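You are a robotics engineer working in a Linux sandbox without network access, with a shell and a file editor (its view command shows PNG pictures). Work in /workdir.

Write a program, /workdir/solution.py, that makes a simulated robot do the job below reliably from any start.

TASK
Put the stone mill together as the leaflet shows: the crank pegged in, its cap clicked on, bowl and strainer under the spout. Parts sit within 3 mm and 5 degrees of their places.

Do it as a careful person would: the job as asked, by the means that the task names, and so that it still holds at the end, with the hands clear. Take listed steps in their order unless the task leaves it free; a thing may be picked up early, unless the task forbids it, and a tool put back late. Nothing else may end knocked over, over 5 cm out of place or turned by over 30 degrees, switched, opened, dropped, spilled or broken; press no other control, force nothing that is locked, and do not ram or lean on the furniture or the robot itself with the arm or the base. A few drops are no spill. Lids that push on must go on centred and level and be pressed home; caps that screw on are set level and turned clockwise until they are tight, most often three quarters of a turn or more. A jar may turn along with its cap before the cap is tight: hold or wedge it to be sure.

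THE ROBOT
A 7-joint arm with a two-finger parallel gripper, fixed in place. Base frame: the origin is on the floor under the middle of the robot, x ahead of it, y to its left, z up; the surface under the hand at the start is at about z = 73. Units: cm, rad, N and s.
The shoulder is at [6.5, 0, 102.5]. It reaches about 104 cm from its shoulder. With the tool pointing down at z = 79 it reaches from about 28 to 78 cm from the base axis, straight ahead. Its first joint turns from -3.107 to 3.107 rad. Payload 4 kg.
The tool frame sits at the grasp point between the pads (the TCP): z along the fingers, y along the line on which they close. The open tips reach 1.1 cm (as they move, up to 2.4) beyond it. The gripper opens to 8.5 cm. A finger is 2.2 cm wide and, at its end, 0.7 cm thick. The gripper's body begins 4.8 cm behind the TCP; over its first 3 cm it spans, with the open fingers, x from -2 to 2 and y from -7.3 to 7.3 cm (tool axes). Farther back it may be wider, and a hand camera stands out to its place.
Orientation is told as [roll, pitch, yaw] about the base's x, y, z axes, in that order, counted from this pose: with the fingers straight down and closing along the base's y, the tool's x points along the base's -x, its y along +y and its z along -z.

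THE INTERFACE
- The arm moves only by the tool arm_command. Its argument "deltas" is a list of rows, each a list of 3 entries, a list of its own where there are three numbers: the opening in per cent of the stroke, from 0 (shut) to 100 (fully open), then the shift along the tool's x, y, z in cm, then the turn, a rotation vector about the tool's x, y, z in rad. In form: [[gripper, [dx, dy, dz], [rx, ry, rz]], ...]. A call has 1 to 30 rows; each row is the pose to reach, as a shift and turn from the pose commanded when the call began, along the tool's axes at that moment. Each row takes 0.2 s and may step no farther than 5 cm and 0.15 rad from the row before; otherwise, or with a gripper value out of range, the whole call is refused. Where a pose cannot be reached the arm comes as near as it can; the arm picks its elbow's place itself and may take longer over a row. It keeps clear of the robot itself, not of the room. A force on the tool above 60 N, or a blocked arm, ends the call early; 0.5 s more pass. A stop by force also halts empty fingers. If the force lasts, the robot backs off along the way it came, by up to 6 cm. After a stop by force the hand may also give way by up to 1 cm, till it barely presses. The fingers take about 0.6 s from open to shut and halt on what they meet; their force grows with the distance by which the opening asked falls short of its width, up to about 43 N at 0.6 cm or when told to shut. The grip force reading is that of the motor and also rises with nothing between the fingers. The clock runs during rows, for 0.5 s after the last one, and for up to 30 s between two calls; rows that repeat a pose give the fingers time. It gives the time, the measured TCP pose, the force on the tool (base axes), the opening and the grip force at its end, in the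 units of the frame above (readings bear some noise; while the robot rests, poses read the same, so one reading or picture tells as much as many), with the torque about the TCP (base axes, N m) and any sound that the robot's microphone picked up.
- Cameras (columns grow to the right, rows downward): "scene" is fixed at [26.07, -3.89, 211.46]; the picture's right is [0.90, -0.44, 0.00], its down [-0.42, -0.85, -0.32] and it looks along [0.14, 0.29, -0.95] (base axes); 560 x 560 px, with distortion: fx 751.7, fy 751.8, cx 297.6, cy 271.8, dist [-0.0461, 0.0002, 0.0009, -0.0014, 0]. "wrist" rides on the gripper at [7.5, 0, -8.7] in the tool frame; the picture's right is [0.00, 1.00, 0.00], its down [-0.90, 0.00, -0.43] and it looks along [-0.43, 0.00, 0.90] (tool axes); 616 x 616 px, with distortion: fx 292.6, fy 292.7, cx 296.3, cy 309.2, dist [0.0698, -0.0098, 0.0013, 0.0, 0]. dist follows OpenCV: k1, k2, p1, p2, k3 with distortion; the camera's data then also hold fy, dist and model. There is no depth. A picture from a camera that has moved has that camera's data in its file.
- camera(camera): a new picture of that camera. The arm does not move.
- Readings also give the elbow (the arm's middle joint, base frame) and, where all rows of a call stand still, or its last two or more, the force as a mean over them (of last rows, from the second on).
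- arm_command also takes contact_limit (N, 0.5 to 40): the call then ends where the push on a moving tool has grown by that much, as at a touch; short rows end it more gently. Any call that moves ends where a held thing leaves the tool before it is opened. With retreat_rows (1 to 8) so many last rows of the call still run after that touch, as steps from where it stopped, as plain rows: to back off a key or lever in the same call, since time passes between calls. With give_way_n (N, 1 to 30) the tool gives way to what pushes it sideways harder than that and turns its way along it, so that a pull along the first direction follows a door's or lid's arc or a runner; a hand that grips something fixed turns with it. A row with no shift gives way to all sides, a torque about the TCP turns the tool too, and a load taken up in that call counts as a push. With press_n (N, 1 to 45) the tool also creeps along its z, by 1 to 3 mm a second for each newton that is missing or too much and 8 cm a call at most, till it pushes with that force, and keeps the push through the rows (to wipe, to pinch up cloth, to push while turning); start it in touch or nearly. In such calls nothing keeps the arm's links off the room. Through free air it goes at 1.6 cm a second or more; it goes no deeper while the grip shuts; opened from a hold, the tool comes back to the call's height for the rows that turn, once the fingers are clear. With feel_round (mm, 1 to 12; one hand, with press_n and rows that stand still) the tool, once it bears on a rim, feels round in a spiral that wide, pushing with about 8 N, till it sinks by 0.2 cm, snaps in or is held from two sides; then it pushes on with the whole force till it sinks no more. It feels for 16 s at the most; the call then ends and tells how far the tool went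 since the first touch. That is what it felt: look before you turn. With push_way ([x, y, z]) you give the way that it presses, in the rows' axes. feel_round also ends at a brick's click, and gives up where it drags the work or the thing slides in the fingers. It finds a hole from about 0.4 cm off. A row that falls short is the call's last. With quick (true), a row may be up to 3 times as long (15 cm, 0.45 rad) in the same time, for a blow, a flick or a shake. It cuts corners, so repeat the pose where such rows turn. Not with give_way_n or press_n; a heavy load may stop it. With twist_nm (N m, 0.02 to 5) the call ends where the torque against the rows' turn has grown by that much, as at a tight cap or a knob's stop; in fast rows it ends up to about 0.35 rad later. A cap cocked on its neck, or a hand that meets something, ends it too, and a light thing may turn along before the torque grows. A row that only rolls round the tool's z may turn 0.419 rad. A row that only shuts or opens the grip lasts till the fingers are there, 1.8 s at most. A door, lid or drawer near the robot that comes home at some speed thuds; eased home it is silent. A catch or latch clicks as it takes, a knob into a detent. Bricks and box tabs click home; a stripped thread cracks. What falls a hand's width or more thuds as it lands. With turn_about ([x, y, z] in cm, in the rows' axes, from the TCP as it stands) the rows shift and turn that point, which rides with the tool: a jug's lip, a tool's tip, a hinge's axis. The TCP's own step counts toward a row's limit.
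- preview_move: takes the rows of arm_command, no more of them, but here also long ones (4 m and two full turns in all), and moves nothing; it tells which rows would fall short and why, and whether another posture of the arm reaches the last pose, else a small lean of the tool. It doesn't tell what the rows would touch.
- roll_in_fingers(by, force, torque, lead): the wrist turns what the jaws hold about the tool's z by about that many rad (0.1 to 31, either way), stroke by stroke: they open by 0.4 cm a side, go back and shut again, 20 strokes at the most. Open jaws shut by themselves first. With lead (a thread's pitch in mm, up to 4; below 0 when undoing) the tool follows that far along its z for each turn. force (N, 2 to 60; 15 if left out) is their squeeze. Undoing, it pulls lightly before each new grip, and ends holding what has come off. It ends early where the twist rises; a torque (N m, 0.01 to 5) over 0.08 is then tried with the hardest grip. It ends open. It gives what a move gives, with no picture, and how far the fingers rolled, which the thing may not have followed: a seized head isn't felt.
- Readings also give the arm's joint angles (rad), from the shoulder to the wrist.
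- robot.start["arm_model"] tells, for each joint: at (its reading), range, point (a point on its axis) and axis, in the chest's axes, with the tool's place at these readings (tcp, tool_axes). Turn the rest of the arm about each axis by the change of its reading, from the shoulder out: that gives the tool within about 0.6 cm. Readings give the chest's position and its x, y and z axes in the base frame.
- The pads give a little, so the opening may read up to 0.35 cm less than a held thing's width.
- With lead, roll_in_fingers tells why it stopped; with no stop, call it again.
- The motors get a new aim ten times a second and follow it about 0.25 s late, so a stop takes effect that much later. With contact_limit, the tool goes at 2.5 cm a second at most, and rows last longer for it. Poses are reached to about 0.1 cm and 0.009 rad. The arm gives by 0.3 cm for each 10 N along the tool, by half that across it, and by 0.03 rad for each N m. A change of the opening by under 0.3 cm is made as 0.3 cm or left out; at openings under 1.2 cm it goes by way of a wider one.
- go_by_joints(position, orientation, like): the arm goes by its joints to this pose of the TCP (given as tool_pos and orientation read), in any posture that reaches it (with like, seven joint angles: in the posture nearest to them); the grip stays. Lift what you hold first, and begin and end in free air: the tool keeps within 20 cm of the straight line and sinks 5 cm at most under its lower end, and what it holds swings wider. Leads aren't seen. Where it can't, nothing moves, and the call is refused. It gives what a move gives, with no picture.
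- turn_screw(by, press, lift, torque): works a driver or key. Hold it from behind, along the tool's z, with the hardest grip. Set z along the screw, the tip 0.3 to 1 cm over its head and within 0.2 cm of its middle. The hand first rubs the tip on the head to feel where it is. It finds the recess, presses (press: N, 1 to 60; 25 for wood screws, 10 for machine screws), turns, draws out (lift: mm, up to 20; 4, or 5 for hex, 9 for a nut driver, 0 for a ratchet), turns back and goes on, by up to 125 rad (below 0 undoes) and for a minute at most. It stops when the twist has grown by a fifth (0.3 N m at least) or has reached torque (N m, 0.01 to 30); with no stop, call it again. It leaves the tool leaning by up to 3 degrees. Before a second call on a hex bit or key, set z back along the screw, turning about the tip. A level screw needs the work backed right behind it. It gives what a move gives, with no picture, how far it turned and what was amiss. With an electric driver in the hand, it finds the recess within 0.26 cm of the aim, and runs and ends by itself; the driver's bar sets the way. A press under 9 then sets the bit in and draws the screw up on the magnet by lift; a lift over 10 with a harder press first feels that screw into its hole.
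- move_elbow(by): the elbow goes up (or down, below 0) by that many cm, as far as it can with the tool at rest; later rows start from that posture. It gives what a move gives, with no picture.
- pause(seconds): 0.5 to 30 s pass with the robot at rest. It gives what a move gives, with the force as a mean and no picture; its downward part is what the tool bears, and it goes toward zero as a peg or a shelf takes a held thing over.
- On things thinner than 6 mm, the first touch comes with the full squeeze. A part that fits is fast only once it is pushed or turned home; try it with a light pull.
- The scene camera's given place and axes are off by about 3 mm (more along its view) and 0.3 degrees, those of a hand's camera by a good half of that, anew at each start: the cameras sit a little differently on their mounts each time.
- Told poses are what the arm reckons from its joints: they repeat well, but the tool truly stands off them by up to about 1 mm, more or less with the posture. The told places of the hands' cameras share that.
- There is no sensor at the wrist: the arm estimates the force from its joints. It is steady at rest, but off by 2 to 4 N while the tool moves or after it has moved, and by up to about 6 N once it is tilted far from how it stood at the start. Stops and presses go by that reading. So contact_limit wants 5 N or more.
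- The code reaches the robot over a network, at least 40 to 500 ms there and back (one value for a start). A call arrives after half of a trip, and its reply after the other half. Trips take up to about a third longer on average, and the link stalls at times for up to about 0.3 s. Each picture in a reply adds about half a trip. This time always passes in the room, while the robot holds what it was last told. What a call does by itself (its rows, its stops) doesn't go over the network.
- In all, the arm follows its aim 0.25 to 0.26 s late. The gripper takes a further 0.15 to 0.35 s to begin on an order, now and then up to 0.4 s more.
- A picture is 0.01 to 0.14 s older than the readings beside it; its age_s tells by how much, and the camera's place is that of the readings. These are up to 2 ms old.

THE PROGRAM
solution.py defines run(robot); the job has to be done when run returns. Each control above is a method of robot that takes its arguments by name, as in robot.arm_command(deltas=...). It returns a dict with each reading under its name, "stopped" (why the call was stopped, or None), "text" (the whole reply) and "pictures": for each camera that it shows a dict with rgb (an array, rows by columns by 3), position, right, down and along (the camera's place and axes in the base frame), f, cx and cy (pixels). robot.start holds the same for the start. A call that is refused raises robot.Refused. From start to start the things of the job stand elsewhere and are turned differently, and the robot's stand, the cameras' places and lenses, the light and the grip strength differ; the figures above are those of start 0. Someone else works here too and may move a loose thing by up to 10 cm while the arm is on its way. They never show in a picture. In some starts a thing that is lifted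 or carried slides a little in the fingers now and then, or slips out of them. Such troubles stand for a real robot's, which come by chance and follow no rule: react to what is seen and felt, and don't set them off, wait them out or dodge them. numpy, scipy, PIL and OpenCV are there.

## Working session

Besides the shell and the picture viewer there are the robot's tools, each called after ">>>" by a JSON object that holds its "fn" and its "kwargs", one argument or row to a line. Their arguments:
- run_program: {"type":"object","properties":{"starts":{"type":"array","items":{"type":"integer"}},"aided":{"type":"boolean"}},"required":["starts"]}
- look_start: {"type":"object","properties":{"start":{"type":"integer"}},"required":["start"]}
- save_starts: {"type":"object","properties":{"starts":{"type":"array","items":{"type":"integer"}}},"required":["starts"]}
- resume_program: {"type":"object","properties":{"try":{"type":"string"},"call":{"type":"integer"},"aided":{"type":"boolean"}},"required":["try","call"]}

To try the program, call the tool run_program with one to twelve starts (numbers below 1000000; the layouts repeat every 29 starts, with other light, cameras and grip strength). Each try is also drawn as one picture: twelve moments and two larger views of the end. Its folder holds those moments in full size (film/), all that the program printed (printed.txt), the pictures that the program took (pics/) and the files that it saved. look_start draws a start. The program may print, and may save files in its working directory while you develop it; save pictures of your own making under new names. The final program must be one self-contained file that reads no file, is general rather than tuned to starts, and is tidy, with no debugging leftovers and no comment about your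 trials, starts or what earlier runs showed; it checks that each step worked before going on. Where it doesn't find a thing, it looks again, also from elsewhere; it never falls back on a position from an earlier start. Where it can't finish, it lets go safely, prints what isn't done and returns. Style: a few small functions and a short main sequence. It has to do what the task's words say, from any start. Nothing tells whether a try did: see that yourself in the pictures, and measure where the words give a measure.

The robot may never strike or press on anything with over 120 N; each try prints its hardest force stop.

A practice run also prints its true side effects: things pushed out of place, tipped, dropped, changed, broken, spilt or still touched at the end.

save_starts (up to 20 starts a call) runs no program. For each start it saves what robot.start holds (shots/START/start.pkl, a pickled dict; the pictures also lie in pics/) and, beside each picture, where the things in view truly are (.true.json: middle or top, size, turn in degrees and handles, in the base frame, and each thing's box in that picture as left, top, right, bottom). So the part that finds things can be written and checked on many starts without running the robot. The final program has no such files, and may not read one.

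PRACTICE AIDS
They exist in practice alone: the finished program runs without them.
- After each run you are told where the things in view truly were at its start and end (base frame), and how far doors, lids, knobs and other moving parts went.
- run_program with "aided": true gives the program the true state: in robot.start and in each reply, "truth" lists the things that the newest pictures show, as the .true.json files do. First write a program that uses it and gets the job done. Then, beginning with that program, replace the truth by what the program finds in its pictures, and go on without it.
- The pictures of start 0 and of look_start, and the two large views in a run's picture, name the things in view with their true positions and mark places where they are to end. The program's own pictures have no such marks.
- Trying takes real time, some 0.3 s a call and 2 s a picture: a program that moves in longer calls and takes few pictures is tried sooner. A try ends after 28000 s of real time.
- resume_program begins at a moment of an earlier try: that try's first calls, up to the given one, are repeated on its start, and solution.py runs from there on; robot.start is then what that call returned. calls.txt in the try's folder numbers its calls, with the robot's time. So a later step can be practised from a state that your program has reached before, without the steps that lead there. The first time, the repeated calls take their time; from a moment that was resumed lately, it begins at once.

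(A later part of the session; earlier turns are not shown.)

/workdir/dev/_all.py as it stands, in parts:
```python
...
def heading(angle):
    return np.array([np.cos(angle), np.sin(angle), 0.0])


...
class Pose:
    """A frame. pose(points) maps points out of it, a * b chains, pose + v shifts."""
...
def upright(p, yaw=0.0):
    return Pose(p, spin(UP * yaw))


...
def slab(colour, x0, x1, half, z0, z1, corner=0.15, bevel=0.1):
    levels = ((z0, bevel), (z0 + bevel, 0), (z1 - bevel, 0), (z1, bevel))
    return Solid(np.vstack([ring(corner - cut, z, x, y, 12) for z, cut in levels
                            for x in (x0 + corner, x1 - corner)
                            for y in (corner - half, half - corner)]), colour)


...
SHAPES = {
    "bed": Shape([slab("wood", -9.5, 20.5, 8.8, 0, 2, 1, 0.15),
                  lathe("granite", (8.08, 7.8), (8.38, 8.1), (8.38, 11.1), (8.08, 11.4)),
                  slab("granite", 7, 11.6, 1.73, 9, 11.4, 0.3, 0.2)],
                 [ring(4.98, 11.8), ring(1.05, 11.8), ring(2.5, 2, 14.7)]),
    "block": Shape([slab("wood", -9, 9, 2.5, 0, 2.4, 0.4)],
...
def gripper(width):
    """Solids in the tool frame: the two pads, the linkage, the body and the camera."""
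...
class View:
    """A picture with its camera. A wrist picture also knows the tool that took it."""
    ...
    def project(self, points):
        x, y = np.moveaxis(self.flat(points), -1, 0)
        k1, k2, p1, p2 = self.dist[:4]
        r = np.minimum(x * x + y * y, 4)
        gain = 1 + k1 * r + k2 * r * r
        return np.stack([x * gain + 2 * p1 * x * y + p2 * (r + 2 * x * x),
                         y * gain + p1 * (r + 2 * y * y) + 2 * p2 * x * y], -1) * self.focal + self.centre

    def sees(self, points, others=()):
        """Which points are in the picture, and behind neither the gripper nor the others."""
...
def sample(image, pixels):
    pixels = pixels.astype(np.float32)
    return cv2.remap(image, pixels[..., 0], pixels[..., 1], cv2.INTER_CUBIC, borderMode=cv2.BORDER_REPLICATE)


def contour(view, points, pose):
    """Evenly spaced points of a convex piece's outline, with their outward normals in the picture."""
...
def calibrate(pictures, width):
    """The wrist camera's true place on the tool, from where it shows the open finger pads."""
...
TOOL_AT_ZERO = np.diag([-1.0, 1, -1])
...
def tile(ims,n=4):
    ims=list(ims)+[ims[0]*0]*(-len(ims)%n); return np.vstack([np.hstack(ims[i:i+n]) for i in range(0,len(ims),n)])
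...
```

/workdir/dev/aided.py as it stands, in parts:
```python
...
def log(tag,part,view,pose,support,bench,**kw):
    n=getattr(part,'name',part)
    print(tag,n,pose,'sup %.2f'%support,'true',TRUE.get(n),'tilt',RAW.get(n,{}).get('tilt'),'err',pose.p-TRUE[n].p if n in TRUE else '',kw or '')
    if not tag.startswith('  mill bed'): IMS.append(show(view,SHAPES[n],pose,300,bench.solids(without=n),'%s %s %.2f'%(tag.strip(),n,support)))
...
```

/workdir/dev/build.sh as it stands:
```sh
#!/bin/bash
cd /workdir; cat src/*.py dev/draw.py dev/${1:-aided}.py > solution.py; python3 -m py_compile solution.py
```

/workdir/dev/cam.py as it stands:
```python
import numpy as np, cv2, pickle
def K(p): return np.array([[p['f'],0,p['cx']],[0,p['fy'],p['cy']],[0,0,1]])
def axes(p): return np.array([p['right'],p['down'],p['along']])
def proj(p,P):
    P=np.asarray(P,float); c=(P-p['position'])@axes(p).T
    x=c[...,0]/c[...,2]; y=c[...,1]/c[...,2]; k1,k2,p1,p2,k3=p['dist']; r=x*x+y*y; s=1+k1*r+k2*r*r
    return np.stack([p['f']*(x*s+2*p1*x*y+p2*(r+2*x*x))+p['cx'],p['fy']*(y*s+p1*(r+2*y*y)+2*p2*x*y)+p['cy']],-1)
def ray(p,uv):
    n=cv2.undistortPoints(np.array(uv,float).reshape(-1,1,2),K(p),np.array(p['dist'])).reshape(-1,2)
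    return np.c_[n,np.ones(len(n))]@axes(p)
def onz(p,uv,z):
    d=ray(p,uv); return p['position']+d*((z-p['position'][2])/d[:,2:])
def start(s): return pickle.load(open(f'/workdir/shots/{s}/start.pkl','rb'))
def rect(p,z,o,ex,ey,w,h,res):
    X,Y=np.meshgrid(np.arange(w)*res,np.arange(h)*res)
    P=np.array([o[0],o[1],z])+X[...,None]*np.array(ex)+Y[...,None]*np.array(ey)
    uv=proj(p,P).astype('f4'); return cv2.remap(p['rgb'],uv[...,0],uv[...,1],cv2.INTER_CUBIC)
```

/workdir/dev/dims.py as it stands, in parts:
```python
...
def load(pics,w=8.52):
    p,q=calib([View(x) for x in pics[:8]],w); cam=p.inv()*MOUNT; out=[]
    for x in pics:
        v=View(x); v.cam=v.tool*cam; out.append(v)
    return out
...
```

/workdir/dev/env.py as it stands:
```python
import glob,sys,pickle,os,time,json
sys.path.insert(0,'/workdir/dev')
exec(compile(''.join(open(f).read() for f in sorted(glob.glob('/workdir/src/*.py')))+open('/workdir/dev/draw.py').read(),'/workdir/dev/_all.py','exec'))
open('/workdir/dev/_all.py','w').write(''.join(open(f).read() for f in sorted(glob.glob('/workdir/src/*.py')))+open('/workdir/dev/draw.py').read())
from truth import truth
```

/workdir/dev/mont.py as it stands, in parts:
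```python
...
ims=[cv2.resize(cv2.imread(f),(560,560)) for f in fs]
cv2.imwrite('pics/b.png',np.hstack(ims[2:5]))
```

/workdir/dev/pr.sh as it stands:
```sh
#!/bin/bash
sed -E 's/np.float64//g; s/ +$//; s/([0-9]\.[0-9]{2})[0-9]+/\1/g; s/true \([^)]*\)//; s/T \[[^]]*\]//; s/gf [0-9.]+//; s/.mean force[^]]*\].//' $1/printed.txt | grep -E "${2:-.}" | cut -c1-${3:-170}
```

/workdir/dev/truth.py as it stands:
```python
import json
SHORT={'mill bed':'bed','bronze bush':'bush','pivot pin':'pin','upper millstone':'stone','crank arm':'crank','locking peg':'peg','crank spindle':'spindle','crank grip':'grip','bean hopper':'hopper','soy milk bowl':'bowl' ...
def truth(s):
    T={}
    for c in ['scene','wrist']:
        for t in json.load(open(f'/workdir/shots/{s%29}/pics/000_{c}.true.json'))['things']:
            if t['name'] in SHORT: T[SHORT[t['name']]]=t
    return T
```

View /workdir/pics/a.png

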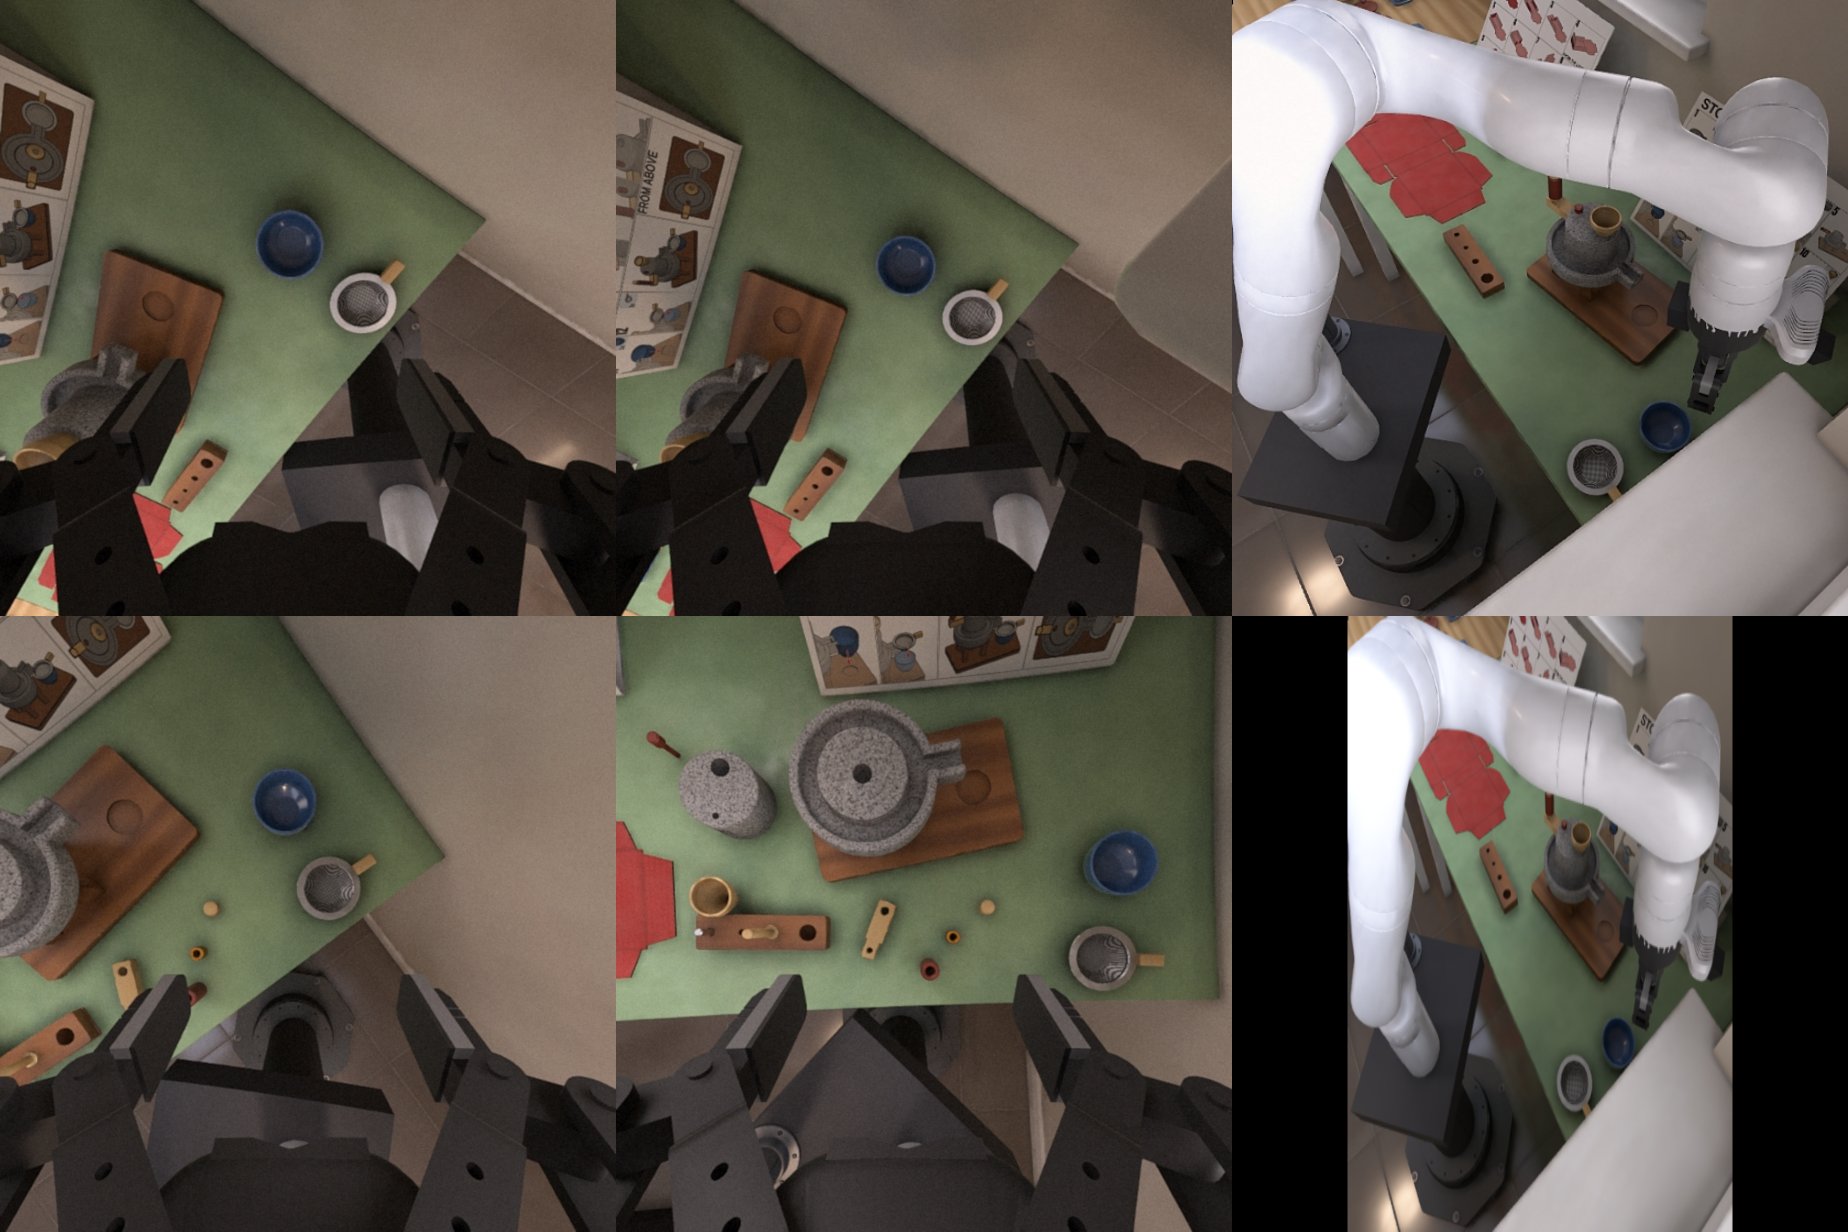

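```bash
cd /workdir && cat > dev/t5.py <<'E'
from cam import *
import json,glob
np.set_printoptions(precision=1,suppress=True)
def pic(f): 
    p=json.load(open(f)); p['position']=np.array(p['position']); return p
a=pic('runs/010_start16/pics/211_wrist.json'); b=pic('runs/010_start16/pics/216_wrist.json'); s=pic('runs/010_start16/pics/217_scene.json')
print(a['position'],b['position'],s['position'])
c=onz(a,[[484,219],[190,0],[300,455]],73); print(c)
e=(c[1]-c[0])/np.linalg.norm(c[1]-c[0]); n=np.array([-e[1],e[0],0])
f=lambda P:np.c_[(P-c[0])@e,(P-c[0])@n,P[:,2]]
print('cams (along,inboard,z)',f(np.array([a['position'],b['position'],[6,0,102],[57.9,9.3,73],[48.4,.3,73]])))
k=560/616
for z in (100,105,110,115,120,130): print(z,'scene',*f(onz(s,np.array([[1786-1232,372],[1470-1232,612],[1848-1232,420]])*k,z)),'wrist',*f(onz(b,[[1114-616,305],[1232-616,150],[1232-616,395]],z)))
print('skirting',f(onz(a,[[462,250],[616,350]],5)))
E
python3 dev/t5.py; python3 - <<'E'
import cv2,numpy as np
ims=[cv2.resize(cv2.imread(f'/workdir/shots/{s}/pics/000_scene.png'),(300,300),interpolation=cv2.INTER_AREA) for s in range(29)]
ims+=[ims[0]*0]
cv2.imwrite('/workdir/pics/a.png',np.vstack([np.hstack(ims[i:i+6]) for i in range(0,30,6)]))
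E
```

```text
[ 63.7   3.5 114.9] [ 64.4   2.2 119.3] [ 45.5 -24.4 163.5]
[[ 55.  -15.2  73. ]
 [ 84.3  14.2  73. ]
 [ 17.8  17.6  73. ]]
cams (along,inboard,z) [[ 19.4   7.  114.9]
 [ 19.    5.6 119.3]
 [-23.9  45.3 102. ]
 [ 19.4  15.2  73. ]
 [  6.3  15.6  73. ]]
100 scene [ 28.2   8.1 100. ] [-18.8   8.1 100. ] [ 29.6  -1.  100. ] wrist [  6.7   5.1 100. ] [  8.1  -3.9 100. ] [ -3.1   5.9 100. ]
105 scene [ 24.9   7.4 105. ] [-18.4   7.5 105. ] [ 26.2  -0.9 105. ] wrist [  9.9   5.2 105. ] [ 10.9  -1.4 105. ] [  2.6   5.8 105. ]
110 scene [ 21.6   6.8 110. ] [-17.9   6.9 110. ] [ 22.8  -0.8 110. ] wrist [ 13.1   5.3 110. ] [ 13.8   1.  110. ] [  8.4   5.7 110. ]
115 scene [ 18.4   6.2 115. ] [-17.5   6.3 115. ] [ 19.5  -0.7 115. ] wrist [ 16.3   5.5 115. ] [ 16.6   3.5 115. ] [ 14.1   5.7 115. ]
120 scene [ 15.1   5.6 120. ] [-17.1   5.6 120. ] [ 16.1  -0.6 120. ] wrist [ 19.5   5.6 120. ] [ 19.4   6.  120. ] [ 19.8   5.6 120. ]
130 scene [  8.6   4.3 130. ] [-16.2   4.4 130. ] [  9.3  -0.4 130. ] wrist [ 25.8   5.9 130. ] [ 25.1  10.9 130. ] [ 31.3   5.4 130. ]
skirting [[ -33.    -0.2    5. ]
 [-102.5   -0.3    5. ]]
```

View /workdir/pics/a.png

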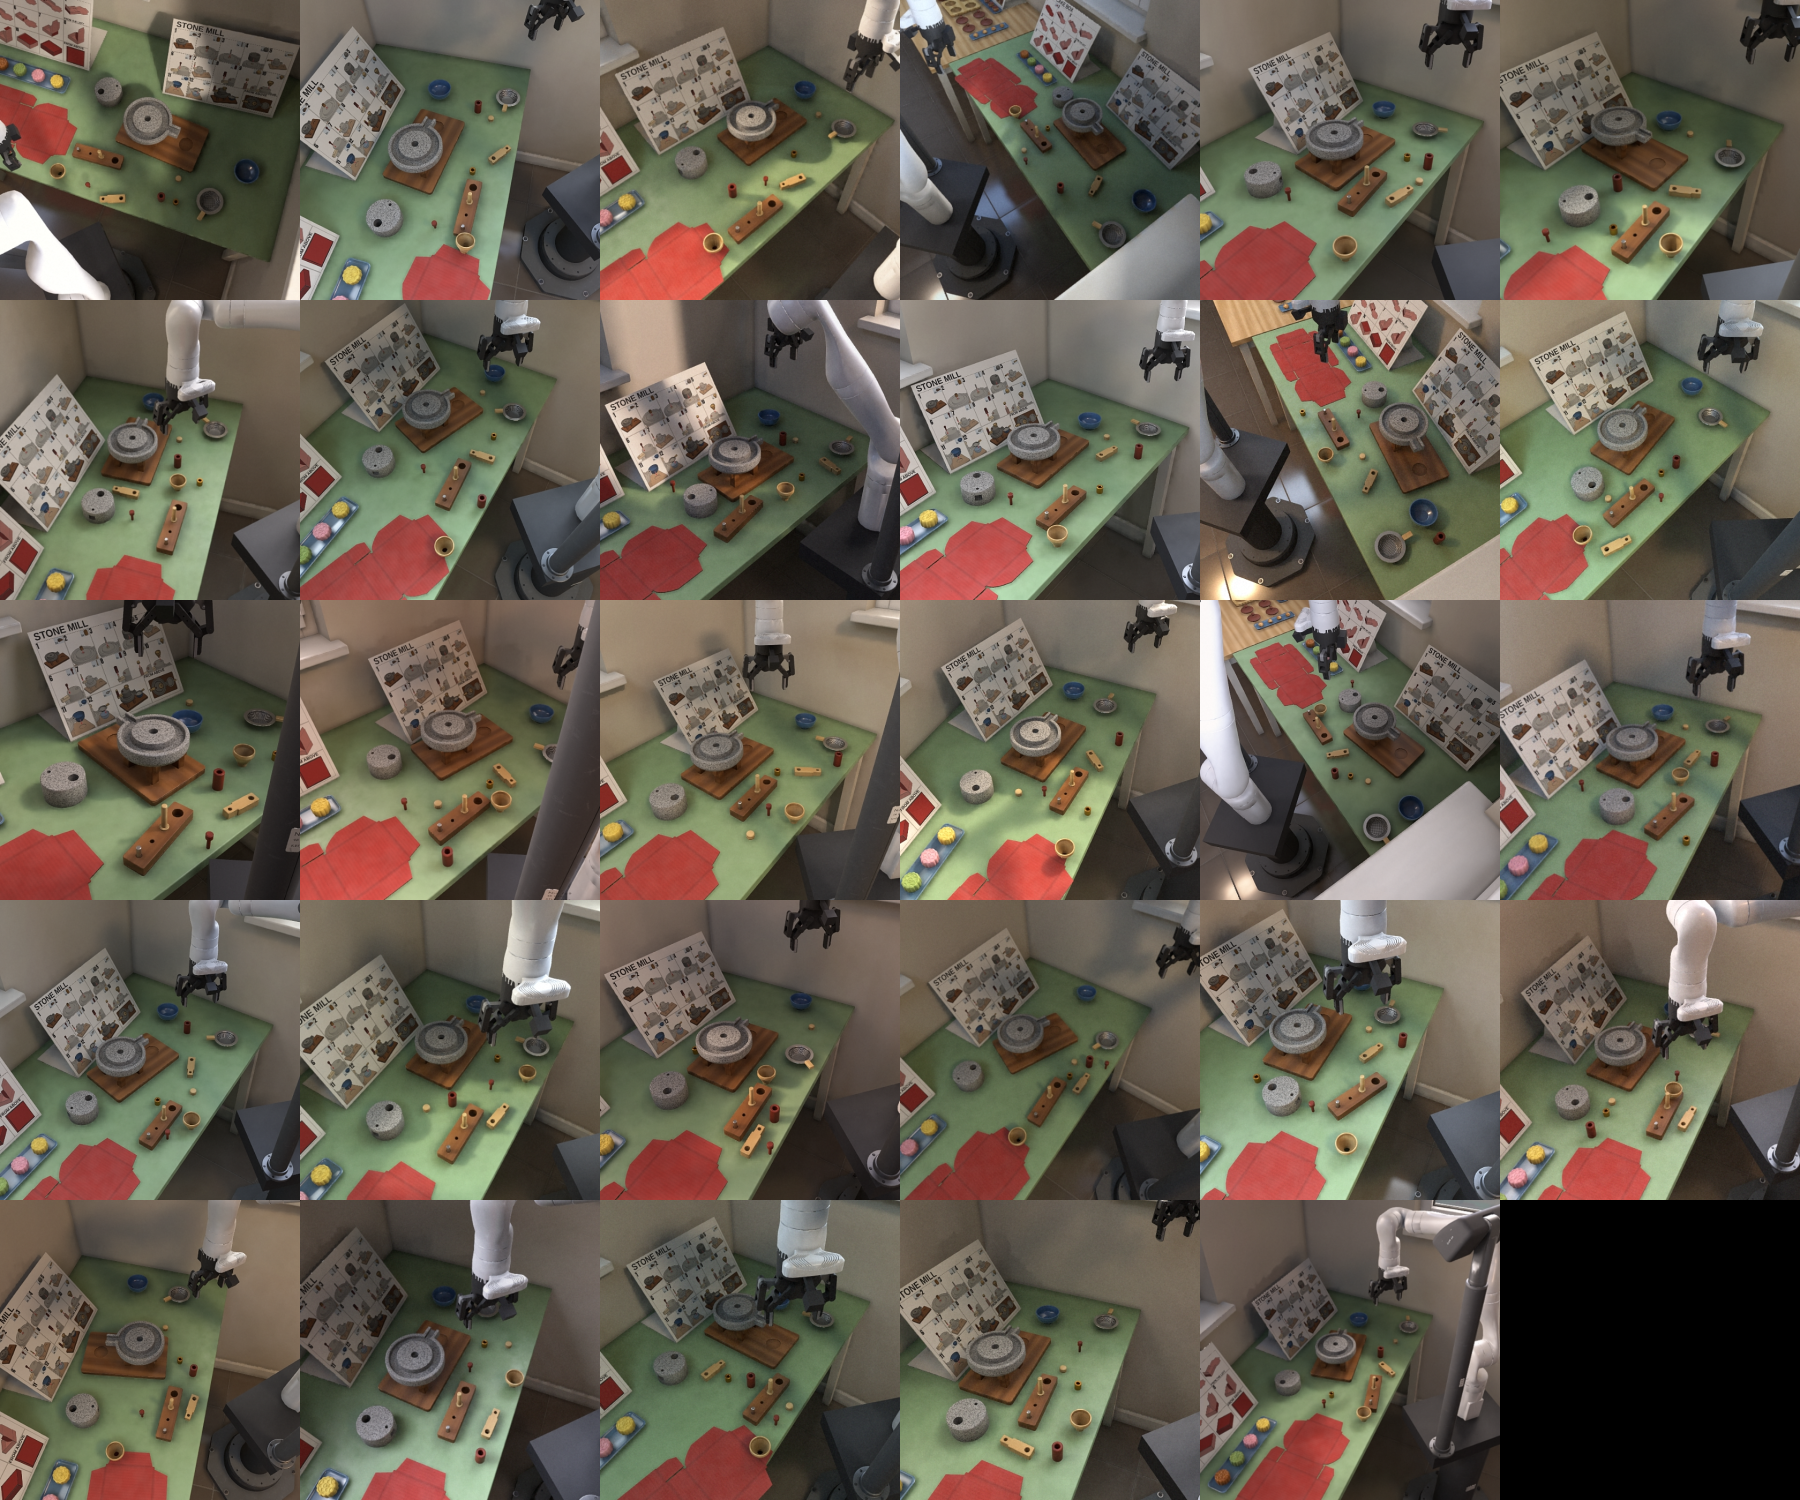

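```bash
cd /workdir
cat > dev/t6.py <<'E'
from env import *
from cam import start
ims=[]
for s in (19,22,26,6):
    st=start(s); v=View(st['pictures']['scene']); tool=Pose(st['tool_pos'],Rotation.from_euler('xyz',st['orientation']).as_matrix()@TOOL_AT_ZERO)
    sol=gripper(8.5)[6:]+[slab(None,3,8.5,4.8,-19,-15)]
    c=v.project(tool([0,0,-10])); z=3.2; M=np.array([[z,0,230-c[0]*z],[0,z,230-c[1]*z]]); im=cv2.warpAffine(v.rgb[:,:,::-1].astype('u1'),M,(460,460),flags=cv2.INTER_CUBIC)
    for so in sol:
        a,n=contour(v,so.points,tool)
        for q in v.project(tool(a))*z+M[:,2]: cv2.circle(im,tuple(np.round(q).astype(int)),1,(255,0,255),-1)
    ims.append(im)
cv2.imwrite('pics/a.png',tile(ims))
E
python3 dev/t6.py
cat > dev/data.py <<'E'
from env import *
from cam import start
from truth import SHORT
def tp(t,n):
    yaw=np.radians(t['yaw']); return upright(np.array([*t['centre'][:2],t['foot_top_z'][0]])-{'bed':5.5,'strainer':1.5}.get(n,0)*heading(yaw),yaw)
def survey_data(s):
    L=pickle.load(open(f'/workdir/runs/008_start{s}/log.pkl','rb')); w=L[0][1]; m=calibrate([l[0] for l in L[:5]],w)
    T={n:tp(t,n) for n,t in truth(s).items() if n in SHAPES}
    for l in L[:5]:
        for t in l[6] or []:
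            n=SHORT.get(t['name'])
            if n in SHAPES and n!='leaflet': T[n]=tp(t,n)
    return [View(l[0],m,w) for l in L],T
E
cat > dev/t7.py <<'E'
from data import *
rng=np.random.default_rng(0); S={}
def feats(v):
    L=np.log(cv2.GaussianBlur(v.rgb,(0,0),.8)+6); F=np.dstack([L[...,0]-L[...,1],L[...,2]-L[...,1],L.mean(2)])
    g=(F[...,0]<-.08)&(F[...,1]<-.15)&(F[...,2]>3.3); m=np.median(F[g],0); return F-m,m,g
sets=[survey_data(s) for s in range(29,39)]
sets=[(v[:5],T) for v,T in sets]+[([View(start(s)['pictures']['scene'])],{n:tp(t,n) for n,t in truth(s).items() if n in SHAPES}) for s in range(29)]
M=[]
for views,T in sets:
    for v in views:
        F,m,g=feats(v); M.append(np.r_[m,g.mean()]); S.setdefault('table',[]).append(F[g][::200])
        for n,p in T.items():
            others=[(so,q) for k,q in T.items() if k!=n for so in SHAPES[k].solids]
            for so in SHAPES[n].solids:
                w=rng.dirichlet(np.ones(3),150); P=(so.points[rng.integers(len(so.points),size=(150,3))]*w[...,None]).sum(1); P=so.middle+(P-so.middle)*.8
                k=v.sees(p(P),others+[(o,p) for o in SHAPES[n].solids if o.colour!=so.colour])
                if k.any(): S.setdefault(n+'.'+so.colour,[]).append(sample(F,v.project(p(P[k]))[None])[0])
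print(np.percentile(M,[0,10,50,90,100],axis=0))
import pickle; S={k:np.vstack(x) for k,x in S.items()}; pickle.dump(S,open('dev/colours.pkl','wb'))
im=np.zeros((900,1500,3),'u1')
for i,(k,x) in enumerate(S.items()):
    print('%-16s'%k,len(x),*np.percentile(x,[10,50,90],axis=0).T)
    c=tuple(int(t) for t in cv2.cvtColor(np.uint8([[[i*11,255-(i%2)*130,255]]]),cv2.COLOR_HSV2BGR)[0,0])
    x=x[rng.permutation(len(x))[:700]]
    for a,b,l in x: cv2.circle(im,(int(150+a*400),int(500-b*400)),1,c,-1); cv2.circle(im,(int(900+(a-b)*400),int(350-l*250)),1,c,-1)
    cv2.putText(im,k,(10,20+i*18),0,.5,c,1)
cv2.imwrite('pics/b.png',im)
E
python3 dev/t7.py
```

```text
[[-0.2  -0.35  4.2   0.01]
 [-0.18 -0.32  4.41  0.17]
 [-0.13 -0.28  4.66  0.25]
 [-0.1  -0.24  4.91  0.31]
 [-0.08 -0.19  5.14  0.37]]
table            32820 [-0.02  0.    0.03] [-0.05  0.    0.05] [-0.36 -0.    0.36]
bed.wood         5867 [0.48 0.54 0.6 ] [-0.24 -0.14 -0.02] [-0.91 -0.56 -0.23]
bed.granite      19694 [0.15 0.18 0.21] [0.19 0.24 0.28] [-0.48 -0.09  0.27]
bush.bronze      10212 [0.23 0.44 0.62] [-0.92 -0.53 -0.23] [-1.44 -0.56 -0.04]
pin.steel        5715 [0.19 0.41 0.53] [-0.11  0.03  0.24] [-0.53 -0.2   0.47]
stone.granite    8855 [0.16 0.18 0.2 ] [0.19 0.24 0.26] [-0.21  0.17  0.4 ]
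crank.pale       19996 [0.3  0.35 0.4 ] [-0.2  -0.1  -0.04] [-0.41  0.13  0.49]
peg.red          18826 [0.09 0.65 0.82] [-0.12  0.02  0.16] [-0.85 -0.36  0.04]
spindle.pale     21056 [0.3  0.37 0.46] [-0.2  -0.11 -0.03] [-0.27  0.04  0.39]
grip.red         9759 [0.53 0.78 0.97] [-0.11 -0.01  0.15] [-1.5  -0.79 -0.32]
hopper.pale      16414 [0.25 0.38 0.48] [-0.29 -0.17 -0.05] [-1.2  -0.36  0.19]
strainer.steel   17840 [0.16 0.18 0.22] [0.19 0.23 0.28] [-0.63 -0.28  0.03]
strainer.pale    9091 [0.23 0.34 0.37] [-0.15 -0.09 -0.02] [-0.35  0.05  0.35]
cap.pale         10500 [0.25 0.31 0.35] [-0.14 -0.07 -0.02] [-0.32  0.18  0.49]
block.wood       6506 [0.44 0.49 0.55] [-0.16 -0.06  0.04] [-0.7  -0.18  0.09]
bowl.blue        8883 [-0.2  -0.05  0.07] [0.41 0.53 0.64] [-0.96 -0.63 -0.32]
```

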